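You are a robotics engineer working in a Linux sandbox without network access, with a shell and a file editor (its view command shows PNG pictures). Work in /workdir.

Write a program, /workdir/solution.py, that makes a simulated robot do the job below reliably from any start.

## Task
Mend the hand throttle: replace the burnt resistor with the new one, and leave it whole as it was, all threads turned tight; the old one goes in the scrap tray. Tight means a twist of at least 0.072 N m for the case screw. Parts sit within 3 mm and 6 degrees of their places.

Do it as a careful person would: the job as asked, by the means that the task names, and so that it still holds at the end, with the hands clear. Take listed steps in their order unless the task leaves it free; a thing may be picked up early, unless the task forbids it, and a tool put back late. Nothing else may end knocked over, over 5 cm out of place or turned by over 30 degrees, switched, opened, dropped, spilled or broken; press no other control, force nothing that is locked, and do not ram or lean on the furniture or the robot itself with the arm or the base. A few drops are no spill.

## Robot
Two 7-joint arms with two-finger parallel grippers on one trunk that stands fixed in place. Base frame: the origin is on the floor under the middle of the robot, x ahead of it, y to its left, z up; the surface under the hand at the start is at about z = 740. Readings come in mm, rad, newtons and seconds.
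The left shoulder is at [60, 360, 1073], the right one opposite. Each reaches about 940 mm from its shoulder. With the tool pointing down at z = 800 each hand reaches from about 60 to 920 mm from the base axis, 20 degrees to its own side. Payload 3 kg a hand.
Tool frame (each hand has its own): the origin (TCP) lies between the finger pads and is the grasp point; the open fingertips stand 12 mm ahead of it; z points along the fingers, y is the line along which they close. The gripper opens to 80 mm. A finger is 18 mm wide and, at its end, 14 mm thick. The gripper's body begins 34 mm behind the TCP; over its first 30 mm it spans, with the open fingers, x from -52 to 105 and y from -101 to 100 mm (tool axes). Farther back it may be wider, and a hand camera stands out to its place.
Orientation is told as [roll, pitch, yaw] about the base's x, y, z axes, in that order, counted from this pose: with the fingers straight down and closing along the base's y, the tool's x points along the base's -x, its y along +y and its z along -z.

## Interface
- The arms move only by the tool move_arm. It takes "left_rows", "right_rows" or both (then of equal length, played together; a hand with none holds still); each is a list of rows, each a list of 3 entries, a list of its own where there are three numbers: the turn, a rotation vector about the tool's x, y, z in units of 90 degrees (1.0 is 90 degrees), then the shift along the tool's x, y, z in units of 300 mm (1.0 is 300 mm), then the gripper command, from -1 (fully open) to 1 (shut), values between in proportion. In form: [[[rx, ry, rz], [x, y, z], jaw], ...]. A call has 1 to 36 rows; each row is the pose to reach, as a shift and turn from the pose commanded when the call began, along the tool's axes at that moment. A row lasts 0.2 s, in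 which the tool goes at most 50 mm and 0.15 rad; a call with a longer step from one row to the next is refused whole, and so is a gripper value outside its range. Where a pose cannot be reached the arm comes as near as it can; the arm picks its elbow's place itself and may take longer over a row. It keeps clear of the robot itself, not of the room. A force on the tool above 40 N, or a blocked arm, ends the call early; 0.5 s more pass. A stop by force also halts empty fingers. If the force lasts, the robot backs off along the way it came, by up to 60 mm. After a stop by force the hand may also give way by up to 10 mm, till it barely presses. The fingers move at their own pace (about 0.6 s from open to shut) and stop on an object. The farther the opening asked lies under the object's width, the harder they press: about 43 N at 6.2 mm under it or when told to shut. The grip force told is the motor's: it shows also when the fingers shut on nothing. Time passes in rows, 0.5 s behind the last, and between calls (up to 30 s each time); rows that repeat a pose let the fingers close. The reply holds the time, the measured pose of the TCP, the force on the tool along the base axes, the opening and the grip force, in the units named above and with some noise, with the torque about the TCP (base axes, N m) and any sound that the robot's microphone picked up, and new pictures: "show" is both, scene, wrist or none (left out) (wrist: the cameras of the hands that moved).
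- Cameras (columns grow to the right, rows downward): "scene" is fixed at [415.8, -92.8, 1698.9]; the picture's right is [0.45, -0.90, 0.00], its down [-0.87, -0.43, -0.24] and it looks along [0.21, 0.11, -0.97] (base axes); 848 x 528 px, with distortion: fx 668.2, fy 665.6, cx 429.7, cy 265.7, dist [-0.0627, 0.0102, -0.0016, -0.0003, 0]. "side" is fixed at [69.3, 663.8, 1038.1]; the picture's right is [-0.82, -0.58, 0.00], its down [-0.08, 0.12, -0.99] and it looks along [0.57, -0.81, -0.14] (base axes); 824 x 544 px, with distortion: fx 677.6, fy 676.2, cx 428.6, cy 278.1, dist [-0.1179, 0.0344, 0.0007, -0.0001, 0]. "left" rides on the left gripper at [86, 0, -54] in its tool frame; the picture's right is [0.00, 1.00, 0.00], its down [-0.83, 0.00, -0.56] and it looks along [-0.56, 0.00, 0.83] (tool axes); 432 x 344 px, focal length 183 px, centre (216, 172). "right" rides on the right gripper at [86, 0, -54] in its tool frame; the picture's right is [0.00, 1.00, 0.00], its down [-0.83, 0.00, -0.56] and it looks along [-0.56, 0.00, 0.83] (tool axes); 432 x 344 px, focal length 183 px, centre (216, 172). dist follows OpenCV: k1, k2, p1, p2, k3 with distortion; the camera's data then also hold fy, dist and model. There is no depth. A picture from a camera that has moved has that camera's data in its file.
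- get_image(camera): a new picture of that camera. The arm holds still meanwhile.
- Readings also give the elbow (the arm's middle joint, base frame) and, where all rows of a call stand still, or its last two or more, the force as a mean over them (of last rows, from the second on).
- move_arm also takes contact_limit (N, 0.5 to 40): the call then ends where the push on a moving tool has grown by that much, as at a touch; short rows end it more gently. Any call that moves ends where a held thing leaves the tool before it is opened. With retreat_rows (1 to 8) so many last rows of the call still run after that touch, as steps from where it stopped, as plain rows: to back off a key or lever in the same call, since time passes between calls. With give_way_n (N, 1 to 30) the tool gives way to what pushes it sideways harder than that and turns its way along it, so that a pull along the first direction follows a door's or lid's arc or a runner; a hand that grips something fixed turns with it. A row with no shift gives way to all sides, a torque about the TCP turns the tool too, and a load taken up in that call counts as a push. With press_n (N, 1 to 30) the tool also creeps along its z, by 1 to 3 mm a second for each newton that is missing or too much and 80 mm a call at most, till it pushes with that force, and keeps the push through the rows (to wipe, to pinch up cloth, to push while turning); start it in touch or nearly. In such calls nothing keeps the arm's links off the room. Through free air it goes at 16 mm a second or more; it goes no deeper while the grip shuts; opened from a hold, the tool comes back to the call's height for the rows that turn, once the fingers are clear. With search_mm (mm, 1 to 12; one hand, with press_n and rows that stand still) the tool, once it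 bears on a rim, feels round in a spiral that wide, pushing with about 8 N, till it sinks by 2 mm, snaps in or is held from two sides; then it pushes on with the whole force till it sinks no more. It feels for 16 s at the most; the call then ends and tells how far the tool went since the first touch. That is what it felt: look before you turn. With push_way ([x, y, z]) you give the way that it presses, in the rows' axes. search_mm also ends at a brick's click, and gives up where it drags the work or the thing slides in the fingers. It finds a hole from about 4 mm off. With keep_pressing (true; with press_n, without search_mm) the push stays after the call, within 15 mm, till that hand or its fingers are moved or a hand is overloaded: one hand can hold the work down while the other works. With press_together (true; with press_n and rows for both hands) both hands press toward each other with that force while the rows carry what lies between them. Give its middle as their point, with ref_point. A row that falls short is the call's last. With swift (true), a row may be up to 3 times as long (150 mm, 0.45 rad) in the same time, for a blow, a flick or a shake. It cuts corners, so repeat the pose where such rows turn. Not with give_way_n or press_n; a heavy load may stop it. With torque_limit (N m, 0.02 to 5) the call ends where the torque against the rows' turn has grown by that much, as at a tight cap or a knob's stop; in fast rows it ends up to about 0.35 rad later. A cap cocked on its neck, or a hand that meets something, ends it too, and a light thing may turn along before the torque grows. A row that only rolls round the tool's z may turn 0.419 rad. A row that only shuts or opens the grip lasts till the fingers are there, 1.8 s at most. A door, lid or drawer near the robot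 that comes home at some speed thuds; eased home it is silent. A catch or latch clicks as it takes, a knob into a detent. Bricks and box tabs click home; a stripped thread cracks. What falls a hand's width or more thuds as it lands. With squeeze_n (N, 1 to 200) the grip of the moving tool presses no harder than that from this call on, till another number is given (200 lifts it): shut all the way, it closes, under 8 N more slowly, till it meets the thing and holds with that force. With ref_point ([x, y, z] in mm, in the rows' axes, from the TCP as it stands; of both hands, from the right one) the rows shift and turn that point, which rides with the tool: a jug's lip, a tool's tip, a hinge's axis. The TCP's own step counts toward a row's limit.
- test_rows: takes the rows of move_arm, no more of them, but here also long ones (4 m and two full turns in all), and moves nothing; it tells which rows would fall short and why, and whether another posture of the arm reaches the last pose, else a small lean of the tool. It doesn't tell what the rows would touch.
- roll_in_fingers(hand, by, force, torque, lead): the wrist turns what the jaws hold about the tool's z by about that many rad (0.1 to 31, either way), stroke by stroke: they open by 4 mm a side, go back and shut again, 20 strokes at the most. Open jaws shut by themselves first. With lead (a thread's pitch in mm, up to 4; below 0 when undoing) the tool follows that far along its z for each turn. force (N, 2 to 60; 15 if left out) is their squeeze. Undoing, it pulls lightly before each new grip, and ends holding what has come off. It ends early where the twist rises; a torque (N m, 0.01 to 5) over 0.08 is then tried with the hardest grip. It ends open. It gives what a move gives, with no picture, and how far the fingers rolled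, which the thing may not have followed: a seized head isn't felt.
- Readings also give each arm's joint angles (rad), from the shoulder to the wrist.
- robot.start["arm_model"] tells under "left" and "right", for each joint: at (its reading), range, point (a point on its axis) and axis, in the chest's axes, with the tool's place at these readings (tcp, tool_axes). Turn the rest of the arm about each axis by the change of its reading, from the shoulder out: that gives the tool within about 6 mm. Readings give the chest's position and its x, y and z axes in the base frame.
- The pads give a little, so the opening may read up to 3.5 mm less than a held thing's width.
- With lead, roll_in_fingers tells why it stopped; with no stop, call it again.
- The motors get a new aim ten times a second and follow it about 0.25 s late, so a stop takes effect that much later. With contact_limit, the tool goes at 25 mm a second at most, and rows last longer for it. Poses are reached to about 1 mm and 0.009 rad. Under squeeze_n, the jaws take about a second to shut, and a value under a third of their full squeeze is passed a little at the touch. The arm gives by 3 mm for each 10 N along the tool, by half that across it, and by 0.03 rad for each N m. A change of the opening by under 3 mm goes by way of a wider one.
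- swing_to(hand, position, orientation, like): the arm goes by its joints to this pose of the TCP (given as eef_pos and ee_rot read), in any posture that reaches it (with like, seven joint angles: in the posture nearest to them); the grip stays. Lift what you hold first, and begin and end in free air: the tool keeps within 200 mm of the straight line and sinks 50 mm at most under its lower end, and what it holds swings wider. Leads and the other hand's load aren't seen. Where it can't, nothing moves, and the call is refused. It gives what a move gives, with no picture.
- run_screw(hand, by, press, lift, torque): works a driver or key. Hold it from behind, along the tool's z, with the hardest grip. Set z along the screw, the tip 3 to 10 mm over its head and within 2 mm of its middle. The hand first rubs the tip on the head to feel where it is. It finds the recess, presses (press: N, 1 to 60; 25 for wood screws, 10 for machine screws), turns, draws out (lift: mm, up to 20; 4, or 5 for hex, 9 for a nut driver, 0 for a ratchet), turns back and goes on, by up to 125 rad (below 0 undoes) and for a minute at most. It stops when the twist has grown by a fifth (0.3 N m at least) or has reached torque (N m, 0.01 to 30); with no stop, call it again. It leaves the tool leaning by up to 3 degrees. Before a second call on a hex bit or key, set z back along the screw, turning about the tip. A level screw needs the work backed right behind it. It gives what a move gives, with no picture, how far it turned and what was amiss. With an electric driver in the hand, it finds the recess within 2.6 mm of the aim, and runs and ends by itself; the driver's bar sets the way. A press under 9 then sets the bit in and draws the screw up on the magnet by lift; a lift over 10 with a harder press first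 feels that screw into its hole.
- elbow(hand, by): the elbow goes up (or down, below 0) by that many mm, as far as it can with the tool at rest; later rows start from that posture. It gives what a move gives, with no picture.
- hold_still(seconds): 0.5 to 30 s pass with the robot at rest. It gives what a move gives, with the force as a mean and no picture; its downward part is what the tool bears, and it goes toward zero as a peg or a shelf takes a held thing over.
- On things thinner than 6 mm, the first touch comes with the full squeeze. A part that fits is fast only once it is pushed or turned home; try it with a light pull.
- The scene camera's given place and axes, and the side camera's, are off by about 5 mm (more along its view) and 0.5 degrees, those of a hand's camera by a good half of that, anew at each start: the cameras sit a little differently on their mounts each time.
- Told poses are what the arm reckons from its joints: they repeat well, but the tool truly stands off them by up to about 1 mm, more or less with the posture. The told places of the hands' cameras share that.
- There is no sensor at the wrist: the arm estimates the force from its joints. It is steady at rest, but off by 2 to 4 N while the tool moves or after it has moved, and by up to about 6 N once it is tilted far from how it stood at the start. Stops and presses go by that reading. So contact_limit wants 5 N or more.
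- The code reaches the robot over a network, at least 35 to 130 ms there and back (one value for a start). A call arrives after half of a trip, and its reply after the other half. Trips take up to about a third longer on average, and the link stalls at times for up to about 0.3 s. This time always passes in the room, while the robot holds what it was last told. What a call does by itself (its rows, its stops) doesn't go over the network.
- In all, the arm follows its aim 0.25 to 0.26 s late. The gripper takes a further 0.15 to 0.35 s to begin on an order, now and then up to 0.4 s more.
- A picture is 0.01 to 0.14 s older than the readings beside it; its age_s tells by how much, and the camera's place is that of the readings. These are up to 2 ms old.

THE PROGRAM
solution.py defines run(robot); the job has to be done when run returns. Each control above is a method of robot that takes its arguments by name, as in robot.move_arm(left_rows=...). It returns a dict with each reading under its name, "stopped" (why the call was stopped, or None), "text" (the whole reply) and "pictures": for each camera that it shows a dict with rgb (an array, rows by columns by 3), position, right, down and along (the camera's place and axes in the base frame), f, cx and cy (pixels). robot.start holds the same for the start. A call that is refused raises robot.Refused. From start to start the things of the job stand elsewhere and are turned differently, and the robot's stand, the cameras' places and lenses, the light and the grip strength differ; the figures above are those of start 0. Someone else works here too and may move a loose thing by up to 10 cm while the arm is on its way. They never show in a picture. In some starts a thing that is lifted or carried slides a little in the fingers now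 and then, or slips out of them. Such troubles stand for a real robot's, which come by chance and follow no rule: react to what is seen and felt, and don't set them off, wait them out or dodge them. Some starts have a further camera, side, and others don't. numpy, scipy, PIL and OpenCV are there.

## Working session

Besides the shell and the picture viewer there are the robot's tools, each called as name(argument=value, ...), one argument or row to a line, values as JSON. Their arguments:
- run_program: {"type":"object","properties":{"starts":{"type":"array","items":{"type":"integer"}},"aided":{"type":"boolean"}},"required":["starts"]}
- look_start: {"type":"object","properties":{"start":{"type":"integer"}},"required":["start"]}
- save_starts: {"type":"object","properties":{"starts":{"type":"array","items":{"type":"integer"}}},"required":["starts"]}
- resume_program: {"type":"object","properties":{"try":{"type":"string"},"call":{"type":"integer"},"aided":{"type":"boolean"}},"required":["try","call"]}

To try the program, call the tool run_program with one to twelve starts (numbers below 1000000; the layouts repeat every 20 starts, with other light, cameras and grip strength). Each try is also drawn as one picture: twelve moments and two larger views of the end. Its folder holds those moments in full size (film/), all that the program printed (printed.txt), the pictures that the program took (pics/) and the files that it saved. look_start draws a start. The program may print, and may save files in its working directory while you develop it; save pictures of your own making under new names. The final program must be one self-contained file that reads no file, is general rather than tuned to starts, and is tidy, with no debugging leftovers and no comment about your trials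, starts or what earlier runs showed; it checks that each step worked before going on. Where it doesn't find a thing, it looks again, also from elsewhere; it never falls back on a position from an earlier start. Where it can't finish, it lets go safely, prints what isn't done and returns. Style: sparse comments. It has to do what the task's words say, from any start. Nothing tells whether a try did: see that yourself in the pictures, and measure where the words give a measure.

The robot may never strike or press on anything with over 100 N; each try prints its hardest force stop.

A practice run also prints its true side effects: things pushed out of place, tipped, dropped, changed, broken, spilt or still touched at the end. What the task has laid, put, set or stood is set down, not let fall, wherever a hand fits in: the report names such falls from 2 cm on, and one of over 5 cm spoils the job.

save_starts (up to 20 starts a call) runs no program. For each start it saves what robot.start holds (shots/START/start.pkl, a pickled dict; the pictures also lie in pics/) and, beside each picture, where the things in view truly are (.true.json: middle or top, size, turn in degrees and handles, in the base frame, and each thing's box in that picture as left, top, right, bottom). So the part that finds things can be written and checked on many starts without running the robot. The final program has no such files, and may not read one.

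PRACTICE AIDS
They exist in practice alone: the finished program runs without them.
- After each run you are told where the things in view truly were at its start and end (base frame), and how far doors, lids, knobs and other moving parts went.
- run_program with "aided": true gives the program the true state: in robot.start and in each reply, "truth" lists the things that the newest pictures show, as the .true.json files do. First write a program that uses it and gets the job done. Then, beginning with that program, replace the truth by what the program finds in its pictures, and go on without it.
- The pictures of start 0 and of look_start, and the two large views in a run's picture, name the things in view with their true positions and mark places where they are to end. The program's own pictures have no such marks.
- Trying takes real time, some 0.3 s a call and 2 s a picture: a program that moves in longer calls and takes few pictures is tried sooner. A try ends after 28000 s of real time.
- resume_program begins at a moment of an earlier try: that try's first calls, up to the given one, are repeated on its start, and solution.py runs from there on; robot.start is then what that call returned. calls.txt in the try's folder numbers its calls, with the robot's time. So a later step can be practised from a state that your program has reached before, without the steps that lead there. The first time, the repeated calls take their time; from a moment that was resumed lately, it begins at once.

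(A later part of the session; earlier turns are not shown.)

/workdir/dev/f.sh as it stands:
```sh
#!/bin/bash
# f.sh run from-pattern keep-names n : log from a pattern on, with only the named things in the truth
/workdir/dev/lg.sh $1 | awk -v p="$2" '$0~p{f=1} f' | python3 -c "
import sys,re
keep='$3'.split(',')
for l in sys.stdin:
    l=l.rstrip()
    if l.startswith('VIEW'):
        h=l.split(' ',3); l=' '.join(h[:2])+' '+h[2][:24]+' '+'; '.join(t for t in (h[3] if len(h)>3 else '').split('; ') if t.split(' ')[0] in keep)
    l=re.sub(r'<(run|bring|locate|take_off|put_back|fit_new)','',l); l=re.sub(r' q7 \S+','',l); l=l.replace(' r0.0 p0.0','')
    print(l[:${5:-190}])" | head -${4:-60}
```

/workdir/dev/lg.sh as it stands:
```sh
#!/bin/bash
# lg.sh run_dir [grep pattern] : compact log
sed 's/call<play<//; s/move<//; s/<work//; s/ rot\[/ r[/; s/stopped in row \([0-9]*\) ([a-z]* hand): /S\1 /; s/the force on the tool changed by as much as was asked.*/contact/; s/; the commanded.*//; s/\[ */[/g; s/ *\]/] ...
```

```bash
cd /workdir; dev/f.sh 019_start1 '= take_trigger_out' burnt,tray 200 175 | grep -v -E 'go<travel' | sed -n '1,75p'
```

```text
 = take_trigger_out t=336 #162
VIEW 165 look_at<overview<guesses burnt [662, 27, 760] y-90; tray [608, -213, 757] y-20
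 SPOT guesses scrap tray [([607.0, -216.0], 158, 0.86), ([639.0, -226.0], 165, 0.52)]
VIEW 167 look_at<measure<f burnt [662, 27, 760] y-90; tray [608, -213, 757] y-20
VIEW 169 look_at<measure<f burnt [662, 27, 760] y-90; tray [608, -213, 757] y-20
 FIT explain<measure ['scrap tray'] [167, 169] [605.55 -213.29 0.] y160.02 m0.73 delta [2.5 -1.42 0.] y2.52
 FIT explain<measure ['scrap tray'] [167, 169] [605.57 -213.3 0.] y160.02 m0.73 delta [-0.02 0. 0.] y0.00
 = measure scrap tray [605.57 -213.3 0.] y160.02 m0.83 t=348 #169
VIEW 171 look_at<see_case<find_ca burnt [662, 27, 760] y-90; tray [608, -213, 757] y-20
 FIT see_case<find_case ['case'] [171] [588.76 25.33 0.] y0.47 m0.72 delta [-1.31 0.25 0.] y0.46
 = see_case case True t=350 #171
VIEW 173 look_at<measure<b burnt [662, 27, 760] y-90; tray [608, -213, 757] y-20
VIEW 175 look_at<measure<b burnt [662, 27, 760] y-90; tray [608, -213, 757] y-20
 FIT explain<measure ['burnt resistor'] [173, 175] [660.27 24.92 14.93] r-0.1 p-5.1 y92.50 m0.58 delta [-0.17 1.31 1.33] r-0.1 p-5.1 y2.49
 FIT explain<measure ['burnt resistor'] [173, 175] [660.75 25.2 13.9] y90.49 m0.45 delta [-0.71 -0.49 0.3] y0.03
 SPOT measure burnt resistor [([665.0, 24.0], 90, 0.86), ([665.0, 45.0], 90, 0.66)]
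 SPOT measure burnt resistor [([660.0, 25.0], 90, 0.84), ([660.0, 46.0], 98, 0.59)]
 SPOT measure burnt resistor [([657.0, 27.0], 90, 0.79), ([656.0, 48.0], 98, 0.55)]
 FIT explain<measure ['burnt resistor'] [173, 175] [660. 24.22 14.69] r-0.0 p5.8 y89.56 m0.56 delta [0.62 4.58 8.29] r-0.0 p5.8 y-0.44
 FIT explain<measure ['burnt resistor'] [173, 175] [660.75 25.2 13.9] y90.49 m0.45 delta [-0.71 -0.49 0.3] y0.03
 FIT explain<measure ['burnt resistor'] [173, 175] [660.42 39.91 15.46] r0.0 p-2.9 y89.71 m0.50 delta [-4.68 4.15 9.06] r0.0 p-2.9 y-0.29
 FIT explain<measure ['burnt resistor'] [173, 175] [660.75 25.2 13.9] y90.49 m0.45 delta [-0.71 -0.49 0.3] y0.03
 FIT explain<measure ['burnt resistor'] [173, 175] [660.2 24.83 15.14] r-0.1 p-4.4 y92.51 m0.57 delta [-0.27 -0.13 1.74] r-0.1 p-4.4 y2.51
 FIT explain<measure ['burnt resistor'] [173, 175] [660.75 25.2 13.9] y90.49 m0.45 delta [-0.71 -0.49 0.3] y0.03
 FIT explain<measure ['burnt resistor'] [173, 175] [660.52 44.03 15.45] r0.2 p-2.8 y89.16 m0.40 delta [-2.11 -0.17 2.05] r0.2 p-2.8 y-8.34
 FIT explain<measure ['burnt resistor'] [173, 175] [660.75 25.2 13.9] y90.49 m0.45 delta [-0.71 -0.49 0.3] y0.03
 FIT explain<measure ['burnt resistor'] [173, 175] [659.77 25.51 15.81] r-0.0 p-0.7 y90.04 m0.55 delta [-1.08 -2.69 -5.59] r-0.0 p-0.7 y0.04
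 FIT explain<measure ['burnt resistor'] [173, 175] [660.75 25.2 13.9] y90.49 m0.45 delta [-0.71 -0.49 0.3] y0.03
 FIT explain<measure ['burnt resistor'] [173, 175] [660.34 48.18 15.77] r0.3 p-4.3 y89.90 m0.37 delta [-0.04 -4.8 -5.63] r0.3 p-4.3 y-7.60
 FIT explain<measure ['burnt resistor'] [173, 175] [660.75 25.2 13.9] y90.49 m0.45 delta [-0.71 -0.49 0.3] y0.03
 = measure burnt resistor [660.26 25.91 13.6] y90.49 m0.65 t=357 #175
 FIT arrived ['scrap tray'] [173, 175] [605.57 -213.3 0.] y160.02 m0.00 delta [0. 0. 0.] y0.00
 = choose_grip burnt resistor [658.26 22.9 22.37] [0. -13. 90.] w12 t=357 #175
VIEW 177 look_at<overview<free_pl burnt [662, 27, 760] y-90; tray [608, -213, 757] y-20
VIEW 179 look_at<free_place burnt [662, 27, 760] y-90; tray [608, -213, 757] y-20
 = free_place burnt resistor [618.76 -74.67 6.4] y90.47 t=363 #179
#181 365.9 r go<pinch p[654.6 23.2 37.1] r[-13.1 0. 90.4] F[0.5 1. 0.5] op19.7 gf0
#182 367.9 r feel<pinch p[658.2 22.4 22.2] r[-13.1 0. 90.4] F[-0.3 1.1 0.7] op19.7 gf0
 = feel -0.10 t=368 #182
#183 369.1 r grip<pinch<pick p[658.2 22.3 22.1] r[-13.1 0. 90.4] F[-0.3 1.1 0.7] op11.9 gf24
 = pinch t=369 #183
#184 370.5 r go<pick p[657.9 22.7 45.6] r[-13.1 0. 90.3] F[0. 0.8 0.] op11.9 gf24
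 = pick burnt resistor t=370 #184
VIEW 186 carry<deliver<scra burnt [606, -212, 784] y-90 t5; tray [608, -213, 757] y-20
 SPOT deliver scrap tray []
 FIT best<deliver ['scrap tray'] [186] [606.04 -214.95 0.] y161.57 m0.68 delta [-1.01 1.39 0.] y1.55
#187 375.5 r feel<lower p[603.2 -217.3 26.9] r[-13.1 0. 90.4] F[-0.1 1.2 1.4] op11.9 gf24
 = feel -0.03 t=376 #187
#188 377.3 r feel<lower p[603.8 -217. 20.3] r[-13.1 0. 90.4] F[-0.2 2. 0.4] op11.9 gf24 ["S6 contact
 = feel 4.37 t=377 #188
#189 378.1 r lower<deliver p[603.9 -217. 20.2] r[-13.1 0. 90.4] F[-0.4 1.3 0.8] op11.9 gf24
 = lower True t=378 #189
#190 379.3 r grip<let_go<release p[603.9 -216.9 21.2] r[-13.1 0. 90.3] F[0.2 1.8 2.2] op19.7 gf0
#191 380.5 r go<let_go p[598. -216.9 43.9] r[-13.1 0. 90.4] F[-1. 0.7 0.5] op19.7 gf0
VIEW 193 look_at<see_case<find_ca burnt [606, -212, 757] y-90 t30; tray [603, -213, 757] y-20
 FIT see_case<find_case ['case'] [193] [587.85 24.35 0.] y1.61 m0.76 delta [-0.92 -0.97 0.] y1.14
 = see_case case True t=384 #193
VIEW 195 look_at<measure<b burnt [606, -212, 757] y-90 t30; tray [603, -213, 757] y-20
VIEW 197 look_at<measure<b burnt [606, -212, 757] y-90 t30; tray [603, -213, 757] y-20
 FIT explain<measure ['burnt resistor'] [195, 197] [603.8 -208.69 10.08] r-0.3 p8.5 y87.08 m0.38 delta [4.72 2.02 -1.59] r-0.2 p8.5 y-3.32
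 FIT explain<measure ['burnt resistor'] [195, 197] [606.17 -206.16 6.4] y91.15 m0.34 delta [2.64 -2.24 0.] y4.06
 SPOT measure burnt resistor [([630.0, -194.0], 158, 0.56), ([609.0, -204.0], 82, 0.47)]
 SPOT measure burnt resistor [([622.0, -194.0], 158, 0.57), ([604.0, -206.0], 82, 0.47)]
 SPOT measure burnt resistor [([615.0, -194.0], 158, 0.56), ([600.0, -207.0], 82, 0.45)]
 FIT explain<measure ['burnt resistor'] [195, 197] [634.79 -192.88 2.28] r0.0 p0.2 y160.07 m0.45 delta [-4.18 -2.82 -4.12] r0.0 p0.2 y2.57
 FIT explain<measure ['burnt resistor'] [195, 197] [633.4 -194.19 6.4] y159.87 m0.25 delta [0.87 1.71 0.] y-0.21
 FIT explain<measure ['burnt resistor'] [195, 197] [607.2 -207.08 6.81] r-0.0 p8.9 y82.05 m0.27 delta [-2.88 1.29 0.41] r-0.0 p8.9 y-0.45
 FIT explain<measure ['burnt resistor'] [195, 197] [607.56 -206.41 6.4] y87.18 m0.25 delta [0.71 -0.26 0.] y5.13
 FIT explain<measure ['burnt resistor'] [195, 197] [634.75 -192.88 2.3] r-0.0 p-0.1 y160.22 m0.45 delta [-11.07 -5.68 -11.1] r-0.0 p-0.1 y2.72
 FIT explain<measure ['burnt resistor'] [195, 197] [633.33 -194.18 6.4] y159.85 m0.24 delta [0.89 1.7 0.] y-0.37
 FIT explain<measure ['burnt resistor'] [195, 197] [607.15 -207.22 7.03] r0.0 p7.8 y82.78 m0.28 delta [-0.95 -2.95 -6.37] r0.0 p7.8 y0.28
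 FIT explain<measure ['burnt resistor'] [195, 197] [607.45 -206.37 6.4] y87.58 m0.24 delta [0.88 -0.18 0.] y4.79
 FIT explain<measure ['burnt resistor'] [195, 197] [624.76 -191.49 7.68] r-0.6 p16.1 y153.31 m0.33 delta [-8.23 -6.01 -13.72] r-0.6 p16.1 y-4.19
 FIT explain<measure ['burnt resistor'] [195, 197] [630.22 -193.03 6.4] y159.64 m0.29 delta [-5.57 -1.07 0.] y6.33
 FIT explain<measure ['burnt resistor'] [195, 197] [600.89 -207.22 15.83] r0.2 p8.0 y84.91 m0.30 delta [0.31 -1.01 -5.57] r0.2 p8.0 y2.41Traceback (most recent call last):
  File "<string>", line 9, in <module>
    print(l[:175])
    ~~~~~^^^^^^^^^
BrokenPipeError: [Errno 32] Broken pipe
```

```bash
cd /workdir; for s in 0 17; do grep -B7 'was blocked' runs/019_start$s/log.txt | grep -E '^#' | sed 's/call<play<move<//' | cut -c1-210 | tail -4; done
```

```text
#302 595.2 r go<travel p[ 433.2 -326.   248.8] rot[ 0.2  0.  -1.5] F[1.3 0.1 0.9] op79.9 gf0 q7 0.29 ['the right forearm leant on something, up to 35 N', 'stops so far: 1', 'stopped in row 16 (right hand): the 
#303 596.5 r go<travel p[ 426.5 -369.7  250.6] rot[ 0.4 -0.1 -0.8] F[ 1.2  1.8 -1.1] op79.9 gf0 q7 0.19 ['the right forearm leant on something, up to 33 N', 'stops so far: 2', 'stopped in row 3 (right hand): th
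#293 555.2 l go<travel p[420.8 400.  249.4] rot[ 0.3  0.  -0.2] F[-1.3  0.5  0.9] op80.1 gf0 q7 -0.12 
#294 559.8 r go<travel p[732.4  37.4  85.5] rot[  0.   -0.1 -10.4] F[-1.1 -1.7  0.7] op80.1 gf0 q7 0.83 
#296 563.9 r go<travel p[ 690.  -323.2  130.1] rot[ 0.1 -0.1 76.4] F[ 1.3 -1.1  0.2] op80.1 gf0 q7 -1.02 ['the right forearm leant on something, up to 51 N', 'stops so far: 1', 'stopped in row 14 (right hand): 
```

```bash
cd /workdir && ls . src dev runs | head -150 && wc -l src/*.py
```

```text
.:
__pycache__
dev
log.txt
m0.png
m1.png
m2.png
m3.png
m4.png
mont.py
pics
runs
shots
solution.py
src
start0
z.png

dev:
base.py
build.sh
e1.py
e10.py
e11.py
e12.py
e13.py
e14.py
e15.py
e2.py
e3.py
e4.py
e5.py
e6.py
e7.py
e8.py
e9.py
f.sh
lg.sh
mk.sh
mo.py
pre1.py
sub.py
t1.py
t10.py
t11.py
t12.py
t13.py
t14.py
t15.py
t16.py
t17.py
t18.py
t2.py
t3.py
t4.py
t5.py
t6.py
t7.py
t8.py
t9.py
tail.py
tools.py
vt.py

runs:
002_start0
003_start0
004_start0
005_start0
006_start0
006_start12
007_start0
008_start0
009_start0
010_start0
011_start0
012_start0
012_start1
012_start10
012_start12
012_start13
012_start2
013_start0
013_start1
014_start0
014_start1
014_start13
015_start1
015_start13
016_start0
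016_start1
016_start12
016_start13
017_start0
017_start1
017_start3
017_start5
017_start7
017_start8
018_start0
018_start1
018_start17
018_start2
018_start3
018_start6
018_start7
018_start8
019_start0
019_start1
019_start17
019_start19
019_start2
019_start3
019_start4
019_start5
019_start6
019_start7
019_start8
019_start9

src:
s1_head.py
s2_models.py
s3_view.py
s4_arm.py
s5_job.py
s6_parts.py
s7_screws.py
  153 src/s1_head.py
   67 src/s2_models.py
  239 src/s3_view.py
  212 src/s4_arm.py
  175 src/s5_job.py
  233 src/s6_parts.py
  208 src/s7_screws.py
 1287 total
```

```bash
cd /workdir && cat src/s1_head.py src/s2_models.py src/s3_view.py
```

```text
"""Mends the hand throttle: opens it, swaps the resistor, closes it and tightens its screws."""
from contextlib import suppress
from dataclasses import dataclass
from itertools import chain, product

import cv2
import numpy as np
from scipy.optimize import least_squares
from scipy.spatial.transform import Rotation

UP = np.array([0.0, 0.0, 1.0])
FINGERS_DOWN = np.diag([-1.0, 1.0, -1.0])


class Trouble(Exception):
    """A step that could not be done."""


class Miss(Trouble):
    """A move that went wrong and may be tried again."""


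class Pose:
    """A rigid frame. Calling it maps points from that frame to its parent."""

    def __init__(self, p=(0, 0, 0), R=None):
        self.p = np.array(p, float)
        self.R = np.eye(3) if R is None else np.array(R, float)

    def __call__(self, points):
        return np.asarray(points, float) @ self.R.T + self.p

    def __mul__(self, other):
        return Pose(self(other.p), self.R @ other.R)

    @property
    def inverse(self):
        return Pose(-self.p @ self.R, self.R.T)

    @property
    def yaw(self):
        return np.degrees(np.arctan2(self.R[1, 0], self.R[0, 0]))

    @property
    def lean(self):
        return np.degrees(np.arccos(min(1.0, abs(self.R[2, 2]))))

    def shifted(self, by):
        return Pose(self.p + by, self.R)

    def raised(self, by):
        return self.shifted(by * UP)

    def nudged(self, step):
        """Shifts (mm) and turns (degrees) along and about the frame's own axes."""
        return self * Pose(step[:3], turn(step[3:]))


def turn(degrees):
    return Rotation.from_rotvec(np.radians(degrees)).as_matrix()


def level(p, yaw=0.0):
    return Pose(p, turn(yaw * UP))


def downward(p, yaw=0.0, tilt=(0.0, 0.0)):
    """A tool pose with the fingers down, turned by yaw and then tilted about x and y."""
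    return Pose(p, turn((*tilt, 0.0)) @ turn(yaw * UP) @ FINGERS_DOWN)


def attitude(tool):
    """The two tilt angles and the yaw from which downward builds this tool pose."""
    axis = np.cross(-UP, tool.R[:, 2])
    tilt = axis * tool.lean / max(length(axis), 1e-9)
    return np.array([tilt[0], tilt[1], Pose(R=turn(tilt).T @ tool.R @ FINGERS_DOWN).yaw])


def wrap(degrees, period=360):
    return (degrees + period / 2) % period - period / 2


def length(vector):
    return float(np.linalg.norm(vector))


def circle(x, y, radius, corners=20):
    angles = np.arange(corners) * 2 * np.pi / corners
    return np.column_stack([x + radius * np.cos(angles), y + radius * np.sin(angles)])


def slot(start, end, radius):
    return np.vstack([circle(*start, radius, 12), circle(*end, radius, 12)])


def rectangle(x0, x1, y0, y1):
    return np.array([(x0, y0), (x1, y0), (x1, y1), (x0, y1)], float)


def rounded(x, y, radius):
    return np.vstack([circle(a * (x - radius), b * (y - radius), radius, 16) for a, b in product((-1, 1), repeat=2)])


def prism(outline, *heights):
    return np.array([(x, y, z) for z in heights for x, y in outline], float)


def lathe(*rings):
    """A round piece, from its (height, radius) pairs."""
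    return np.vstack([prism(circle(0, 0, radius), z) for z, radius in rings])


def rod(x0, x1, radius):
    return lathe((x0, radius), (x1, radius))[:, [2, 0, 1]]


def rim(outline, z, step=3.0):
    """Points along a closed outline."""
    sides = [np.linspace(a, b, int(length(np.subtract(b, a)) / step) + 2) for a, b in zip(outline, np.roll(outline, -1, 0))]
    return prism(np.vstack(sides), z)


@dataclass(eq=False)
class Grip:
    """Where the tool is when it holds a part, and how wide the part is there."""
    tool: Pose
    width: float
    fitting: bool = True


@dataclass(eq=False)
class Part:
    """A thing's shape as convex pieces with their colours, and how it lies, is gripped and is fitted."""
    name: str
    pieces: list
    rest: float = 0.0
    period: float = 360
    slack: tuple = (20, 20, 20, 30, 30, 30)
    grips: tuple = ()
    home: Pose = None
    probes: tuple = ()
    heights: tuple = (0,)
    viewing_height: float = 70

    def __post_init__(self):
        self.corners = np.vstack([corners for corners, _ in self.pieces])
        self.middle = (self.corners.min(0) + self.corners.max(0)) / 2

    def flat(self, pose):
        return level((*pose.p[:2], self.rest), pose.yaw)

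    def lies_on_board(self, pose):
        return abs(pose.p[2] - self.rest) < 0.1 and pose.lean < 0.1


# Lengths are in mm and heights count from the top of the work board.
BOARD_TOP = 746.0
TIP = 12.0
CARRY = 31.0
MARGIN = 7.5
FINGER = (prism(rectangle(-10, 10, -1, 15), -9, TIP),
          np.vstack([prism(rectangle(-11, 11, 5, 17), -2), prism(rectangle(-14, 14, 12, 32), -36)]))
PALM = prism(rectangle(-52, 105, -101, 100), -34)
MOUNT_SPREAD = (3, 3, 4, 0.4, 0.4, 0.4)
CALIBRATION_VIEWS = ((-170, 85, 10, 50), (-90, 75, 45, -40), (50, 110, 0, -60), (0, 85, 25, 0))

# The throttle's own frame: x from the handle to the head, y to the trigger's side.
OUTLINES = ([(27, -44.6), (83.1, -46.1), (91.3, -38), (91.3, 37.3), (83.3, 45.5), (29.2, 45.5), (25.8, 42.3), (25.4, -4.2)],
            [(27, -44.6), (25.4, -4.2), (-52.2, -16.5), (-60.3, -24.7), (-60.3, -48.2), (-50.8, -55.1)])
OUTLINE = np.array(OUTLINES[0] + OUTLINES[1][2:])
SEAM, COVER_TOP, HEAD_TOP = 13.0, 29.0, 33.0
SCREWS = ((37.5, 35.8), (-36.4, -33.2))
PITCH, THREAD = 0.8, 5.0
TWIST = 0.09
PIVOT = level((38.3, 11.7, 3.0), -2.0)
SEAT = level((71.5, 0.0, 13.6), 90.0)
STOP_TOP = 17.0
CASE_TOPS = np.vstack([rim(OUTLINE, SEAM), *(prism(circle(*place, 6.5), 23) for place in SCREWS),
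                       prism(circle(*PIVOT.p[:2], 2), 22), *(rim(rectangle(65, 78, y - 1, y + 1), STOP_TOP) for y in (-27, 27))])
BLADE = ((-6, 0.5), (-20, 1.5), (-32.1, 5), (-41.3, 12.7))
BLADE_PINCH = downward((-39.5, 11.2, 12 + TIP), -40)


def shell(bottom, top):
    return [(prism(outline, bottom, top), "green") for outline in OUTLINES]


def resistor(winding, caps):
    return [(rod(-21, 21, 5.9), winding), (rod(-25, -21, 6.3), caps), (rod(21, 25, 6.3), caps)]


THROTTLE = Part("throttle", shell(0, COVER_TOP - 0.6))
CASE = Part("case", shell(0, SEAM) + [(rod(-72, -59, 5) + (0, -37.1, 7.2), "black")]
            + [(prism(circle(*place, 6.5), 3, 23), None) for place in SCREWS])
COVER = Part("cover", shell(SEAM, COVER_TOP - 0.6), rest=-SEAM, home=Pose(), heights=(0, 13, 22), viewing_height=90,
             grips=(Grip(downward((-3, -28.6, COVER_TOP - 7.5 + TIP), 7.5), 38.6),),
             probes=[((*place, COVER_TOP), 15) for place in SCREWS])
TRIGGER = Part("trigger", [(lathe((0, 7.25), (22.4, 7.25)), "black")]
               + [(prism(slot(start, end, 3.15), 0.5, 17.5), "black") for start, end in zip(BLADE, BLADE[1:])]
               + [(prism(np.vstack([circle(5, -0.7, 3), circle(34.9, -5, 4)]), 20.2, 21.7), "copper")],
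               home=PIVOT, heights=(0, 10), grips=(Grip(downward((-22, 2.3, 11.5 + TIP), 170.3), 6.2),),
               probes=[(PIVOT((0, 0, 22.4)), 0)])

BY_THE_ENDS = Grip(downward((0, 0, TIP - 0.5), 90), 49.0)
BY_THE_SIDES = tuple(Grip(downward((x, 0, TIP - 3)), 11.8, fitting=False) for x in (-3, 14, -14))
RESISTOR = dict(rest=6.4, period=180, slack=(20, 20, 20, 0, 30, 30), home=SEAT, heights=(0, 7, 15), probes=[(SEAT((0, 0, 6)), 0)])
NEW = Part("new resistor", resistor("white", "warm"), grips=(BY_THE_ENDS, *BY_THE_SIDES), **RESISTOR)
BURNT = Part("burnt resistor", resistor("burnt", "burnt"), grips=(*BY_THE_SIDES, BY_THE_ENDS), **RESISTOR)

TRAY = Part("scrap tray", [(np.vstack([prism(rounded(51, 38, 6), 0), prism(rounded(54.8, 42, 8), 20.2)]), "red")],
            period=180, slack=(20, 20, 0, 0, 0, 30), viewing_height=100)
TRAY_FLOOR = 4.0

# The screwdriver's frame has its origin at the tip.
DRIVER = Part("screwdriver", [(lathe((80, 16.5), (90, 16.5), (95, 12), (97, 6)), "yellow"),
                              (lathe((49, 10), (64, 15), (80, 16.5)), "black")], period=1)
DRIVER_TIP = [(lathe((0, 1), (3, 2.5), (12, 2.5)), "black"), (lathe((12, 2.5), (42, 2.5)), None)]
DRIVER_GRIP = Grip(downward((0, 0, 74)), 32.0)
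BLOCK_TOP = 35.0
BLOCK_HOLE = [(lathe((BLOCK_TOP, 3.3)), "dark")]
def ramp(values, low, high):
    return np.clip((values - low) / (high - low), 0, 1).astype(np.float32)


def sample(image, pixels):
    pixels = np.nan_to_num(pixels).clip(-9999, 9999).astype(np.float32)
    return cv2.remap(image, pixels[..., 0], pixels[..., 1], cv2.INTER_LINEAR)


def paint(mask, pixels, value=1):
    hull = cv2.convexHull(np.round(pixels.clip(-9999, 9999) * 16).astype(np.int32))
    cv2.fillConvexPoly(mask, hull, value, shift=4)


class View:
    """A picture with its camera, and colours taken relative to the blue work board."""

    def __init__(self, picture, floor, trim=None, tool=None, opening=0.0):
        self.picture, self.tool = picture, tool
        self.trim = np.zeros(6) if trim is None else trim
        u, _, vt = np.linalg.svd(np.array([picture[k] for k in ("right", "down", "along")]).T)
        self.told = Pose(picture["position"], u @ vt).raised(-floor)
        rgb = picture["rgb"].astype(np.float32)
        self.clear = np.zeros(rgb.shape[:2], np.float32)
        self.clear[2:-2, 2:-2] = 1
        if tool is not None:
            self.clear[int(0.92 * len(rgb)):] = 0
            self.hide([tool((piece + (0, opening / 2, 0)) * (1, side, 1)) for side in (-1, 1) for piece in FINGER])
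        red, green, blue = rgb.transpose(2, 0, 1)
        board = (blue > 1.04 * red) & (green > 1.04 * red) & (green < 1.12 * blue) & (green > 80) & (self.clear > 0)
        self.rgb = rgb / (np.median(rgb[board], 0) if board.sum() > 500 else np.float32((140, 165, 180)))
        self.maps = {}

    def hide(self, pieces):
        for points in pieces:
            paint(self.clear, self.project(points), 0)

    def camera(self, trim=None):
        return self.told.nudged(self.trim if trim is None else trim)

    def project(self, points, trim=None):
        seen = self.camera(trim).inverse(points)
        depth = np.maximum(seen[..., 2], 1.0)
        x, y = seen[..., 0] / depth, seen[..., 1] / depth
        lens = self.picture
        if lens.get("dist") is not None:
            k1, k2, p1, p2, k3 = lens["dist"]
            r2 = np.minimum(x * x + y * y, 1.0)
            scale = 1 + r2 * (k1 + r2 * (k2 + r2 * k3))
            x, y = (x * scale + 2 * p1 * x * y + p2 * (r2 + 2 * x * x),
                    y * scale + 2 * p2 * x * y + p1 * (r2 + 2 * y * y))
        return np.stack([lens["cx"] + lens["f"] * x, lens["cy"] + lens.get("fy", lens["f"]) * y], -1)

    def colour(self, name):
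        """How much each pixel looks like the named material, from 0 to 1."""
        if not self.maps:
            red, green, blue = cv2.GaussianBlur(self.rgb, (0, 0), 0.6).transpose(2, 0, 1)
            light = (red + green + blue) / 3
            warmth = (red - blue) / (light + 0.08)
            greenness = (green - np.maximum(red, blue)) / (light + 0.08)
            redness = (red - 2 * green + blue) / (light + 0.08)
            plain = 1 - ramp(greenness, 0.05, 0.3)
            red = ramp(redness, 0.6, 1.1)
            self.maps = {
                "green": 1 - plain,
                "red": red,
                "black": ramp(light, 0.55, 0.3) * plain,
                "warm": ramp(warmth, 0.1, 0.4) * plain,
                "white": ramp(warmth, 0.08, 0.2) * ramp(warmth, 0.8, 0.6) * ramp(light, 0.5, 0.75),
                "copper": ramp(warmth, 0.1, 0.25) * ramp(light, 0.45, 0.7) * plain,
                "burnt": np.maximum(ramp(light, 0.45, 0.3), ramp(warmth, 0.2, 0.4) * ramp(light, 0.9, 0.7)) * plain * (1 - red),
                "yellow": ramp(warmth, 0.35, 0.55) * ramp(redness, -0.02, -0.12) * plain,
                "dark": ramp(light, 0.8, 0.3),
                "board": ramp(warmth, 0.25, 0.12) * plain * ramp(light, 0.15, 0.3),
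            }
        return self.maps[name]


def silhouette(view, model, pose):
    """Points on the visible outline of a model's convex pieces, with pixels, outward normals and colours."""
    hulls, found = [], []
    for corners, _ in model:
        pixels = view.project(pose(corners))
        order = cv2.convexHull(pixels.astype(np.float32), returnPoints=False)[:, 0]
        edges = np.roll(pixels[order], -1, 0) - pixels[order]
        spans = np.linalg.norm(edges, axis=1) + 1e-9
        normals = edges[:, ::-1] * (1, -1) / spans[:, None]
        normals *= np.sign(np.sum(normals * (pixels[order] - pixels.mean(0))))
        hulls.append((corners[order], pixels[order], spans, normals))
    for k, (corners, _, spans, normals) in enumerate(hulls):
        if model[k][1] is None:
            continue
        ends = np.cumsum(spans)
        marks = np.linspace(0, ends[-1], int(np.clip(ends[-1] / 3, 16, 200)), endpoint=False) + 0.01
        edge = np.searchsorted(ends, marks).clip(0, len(ends) - 1)
        left = (ends[edge] - marks)[:, None] / spans[edge, None]
        points = corners[edge] * left + np.roll(corners, -1, 0)[edge] * (1 - left)
        pixels, outward = view.project(pose(points)), normals[edge]
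        keep = sample(view.clear, pixels + np.reshape([-3, 0, 3], (3, 1, 1)) * outward).min(0) > 0.9
        for other, (_, rim, _, rim_normals) in enumerate(hulls):
            if other != k:
                beyond = (pixels + 1.5 * outward) @ rim_normals.T - np.sum(rim * rim_normals, 1)
                keep &= beyond.max(1) > 0.5
        if keep.any():
            found.append((points[keep], pixels[keep], outward[keep], model[k][1]))
    return found


def find_edges(view, pixels, normals, colour, reach):
    """For each outline pixel, how far outward the colour really ends and how clear that edge is."""
    offsets = np.arange(-2 * reach - 8, 2 * reach + 9) / 2
    line = pixels[:, None] + offsets[:, None] * normals[:, None]
    lines = [line + side * normals[:, None, ::-1] * (1, -1) for side in (-1, 0, 1)]
    strength = sum(sample(view.colour(colour), each) for each in lines) / 3
    step = cv2.filter2D(strength, -1, np.float32([[1, 1, 1, 1, 1, 0, -1, -1, -1, -1, -1]]) / 5)
    step *= cv2.erode(sample(view.clear, line), np.ones((1, 7), np.uint8))
    rough = (step * np.exp(-0.3 * (offsets / reach) ** 2) * (abs(offsets) <= reach)).argmax(1)
    rows = np.arange(len(pixels))
    rgb = sum(sample(view.rgb, each) for each in lines) / 3
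    contrast = rgb[rows, (rough - 5).clip(0)] - rgb[rows, rough + 5]
    slope = -np.gradient(np.einsum("ijk,ik->ij", rgb, contrast), axis=1)
    slope = np.maximum(slope, 0) ** 3 * (abs(offsets - offsets[rough, None]) <= 2) + 1e-12
    return slope @ offsets / slope.sum(1), ramp(step[rows, rough], 0.15, 0.5)


def fit(views, model, pose, slack=(5, 5, 0, 0, 0, 5), reach=(6, 3, 2), trim=None):
    """Fits a model's outline to pictures. Returns its pose and the share of the outline that matches.

    slack: how far the pose may be off along and about its own axes, 0 for fixed.
    trim: a camera's mounting error, to be fitted too and updated in place.
    """
    spread = np.concatenate([slack, np.zeros(6) if trim is None else MOUNT_SPREAD])
    free = np.flatnonzero(spread)
    state = np.concatenate([np.zeros(6), np.zeros(6) if trim is None else trim])
    match = 0.0
    for radius in reach:
        edges = []
        for view in views:
            for points, pixels, normals, colour in silhouette(view, model, pose.nudged(state[:6])):
                offsets, weights = find_edges(view, pixels, normals, colour, radius)
                edges.append((view, points, pixels + offsets[:, None] * normals, normals, weights))
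        if sum(edge[4].sum() for edge in edges) < 5:
            return pose, 0.0
        weights = np.concatenate([edge[4] for edge in edges])

        def misses(values):
            state[free] = values
            placed, mount = pose.nudged(state[:6]), None if trim is None else state[6:]
            return np.concatenate([np.sum((view.project(placed(points), mount) - seen) * normals, 1)
                                   for view, points, seen, normals, _ in edges])

        def cost(values):
            stray = 3 * values / spread[free]
            return np.concatenate([np.arcsinh(misses(values) * 5 / radius) * weights, stray * np.hypot(1, stray / 2)])

        solution = least_squares(cost, state[free].copy(), loss="soft_l1", max_nfev=20).x
        match = float(np.mean((abs(misses(solution)) < 1.2) & (weights > 0.3)))
        if trim is not None:
            trim[:] = state[6:]
    return pose.nudged(state[:6]), match


def best(fits):
    return max(fits, key=lambda each: each[1])


def inside(outline, points, margin=0.0):
    outline = np.float32(outline)
    return np.array([cv2.pointPolygonTest(outline, (float(x), float(y)), True) > -margin for x, y in points[:, :2]], bool)


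def ground(centre, span, cell):
    """A square grid of points on the board."""
    steps = np.arange(-span, span + cell / 2, cell)
    x, y = np.meshgrid(centre[0] + steps, centre[1] + steps)
    return np.stack([x, y, np.zeros_like(x)], -1)


def from_above(view, points, colour, heights):
    """A colour's strength over the points, at each of the heights."""
    pixels = [view.project(points + z * UP) for z in heights]
    return np.array([sample(view.colour(colour) * view.clear, each) for each in pixels])


def spot(view, part, centre, span, height=None, count=3):
    """Rough places of a part that lies level within span of the centre, the likeliest first."""
    radius = np.linalg.norm(part.corners[:, :2], axis=1).max()
    cell = float(np.clip(radius / 25, 1.5, 3))
    size = int((radius + 12) / cell)
    points = ground(centre, span, cell) + (part.rest if height is None else height) * UP
    shown = [(corners, colour, corners[:, 2].min() + np.ptp(corners[:, 2]) * np.array([0.15, 0.85]))
             for corners, colour in part.pieces if colour]
    layers = [from_above(view, points, colour, heights).min(0) for _, colour, heights in shown]
    around = 0.3 * from_above(view, points, "board", shown[0][2]).max(0) - layers[0]
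    scores, yaws = np.full(points.shape[:2], -9.0), np.zeros(points.shape[:2])
    for yaw in np.arange(0, part.period, 7.5):
        masks = np.zeros((len(shown), 2 * size + 1, 2 * size + 1), np.float32)
        for mask, (corners, _, _) in zip(masks, shown):
            paint(mask, level((0, 0, 0), yaw)(corners)[:, :2] / cell + size)
        distance = cv2.distanceTransform(np.uint8(masks.max(0) == 0), cv2.DIST_L2, 3) * cell
        ring = np.float32((distance > 4) & (distance < 11))
        score = cv2.filter2D(around, -1, ring / ring.sum(), borderType=cv2.BORDER_CONSTANT)
        for layer, mask in zip(layers, masks):
            score += cv2.filter2D(layer, -1, mask / masks.sum(), borderType=cv2.BORDER_CONSTANT)
        yaws[score > scores] = yaw
        scores = np.maximum(scores, score)
    places = []
    while len(places) < count and scores.max() > 0.45:
        at = np.unravel_index(scores.argmax(), scores.shape)
        places.append((level(points[at], yaws[at]), float(scores[at])))
        scores[np.linalg.norm(points - points[at], axis=-1) < max(20, radius / 2)] = -9
    return places


def bare_board(views, points, ignored=None):
    """Which points of a grid have nothing standing on them, but for the ignored convex piece."""
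    bare = np.zeros(points.shape[:2], bool)
    for view in views:
        board = view.colour("board") * view.clear
        if ignored is not None:
            paint(board, view.project(ignored))
        bare |= np.min([sample(board, view.project(points + z * UP)) for z in (1, 14)], 0) > 0.5
    return cv2.medianBlur(np.uint8(bare), 3)


def clearance(views, centre, span):
    """A function that tells how far points are from anything but bare board."""
    cell = 2.0
    points = ground(centre, span, cell)
    bare = cv2.copyMakeBorder(bare_board(views, points)[1:-1, 1:-1], 1, 1, 1, 1, cv2.BORDER_CONSTANT)
    distance = cv2.distanceTransform(bare, cv2.DIST_L2, 5) * cell

    def at(places):
        index = np.round((places[..., :2] - points[0, 0, :2]) / cell).astype(int).clip(0, len(points) - 1)
        return distance[index[..., 1], index[..., 0]]

    return at
```

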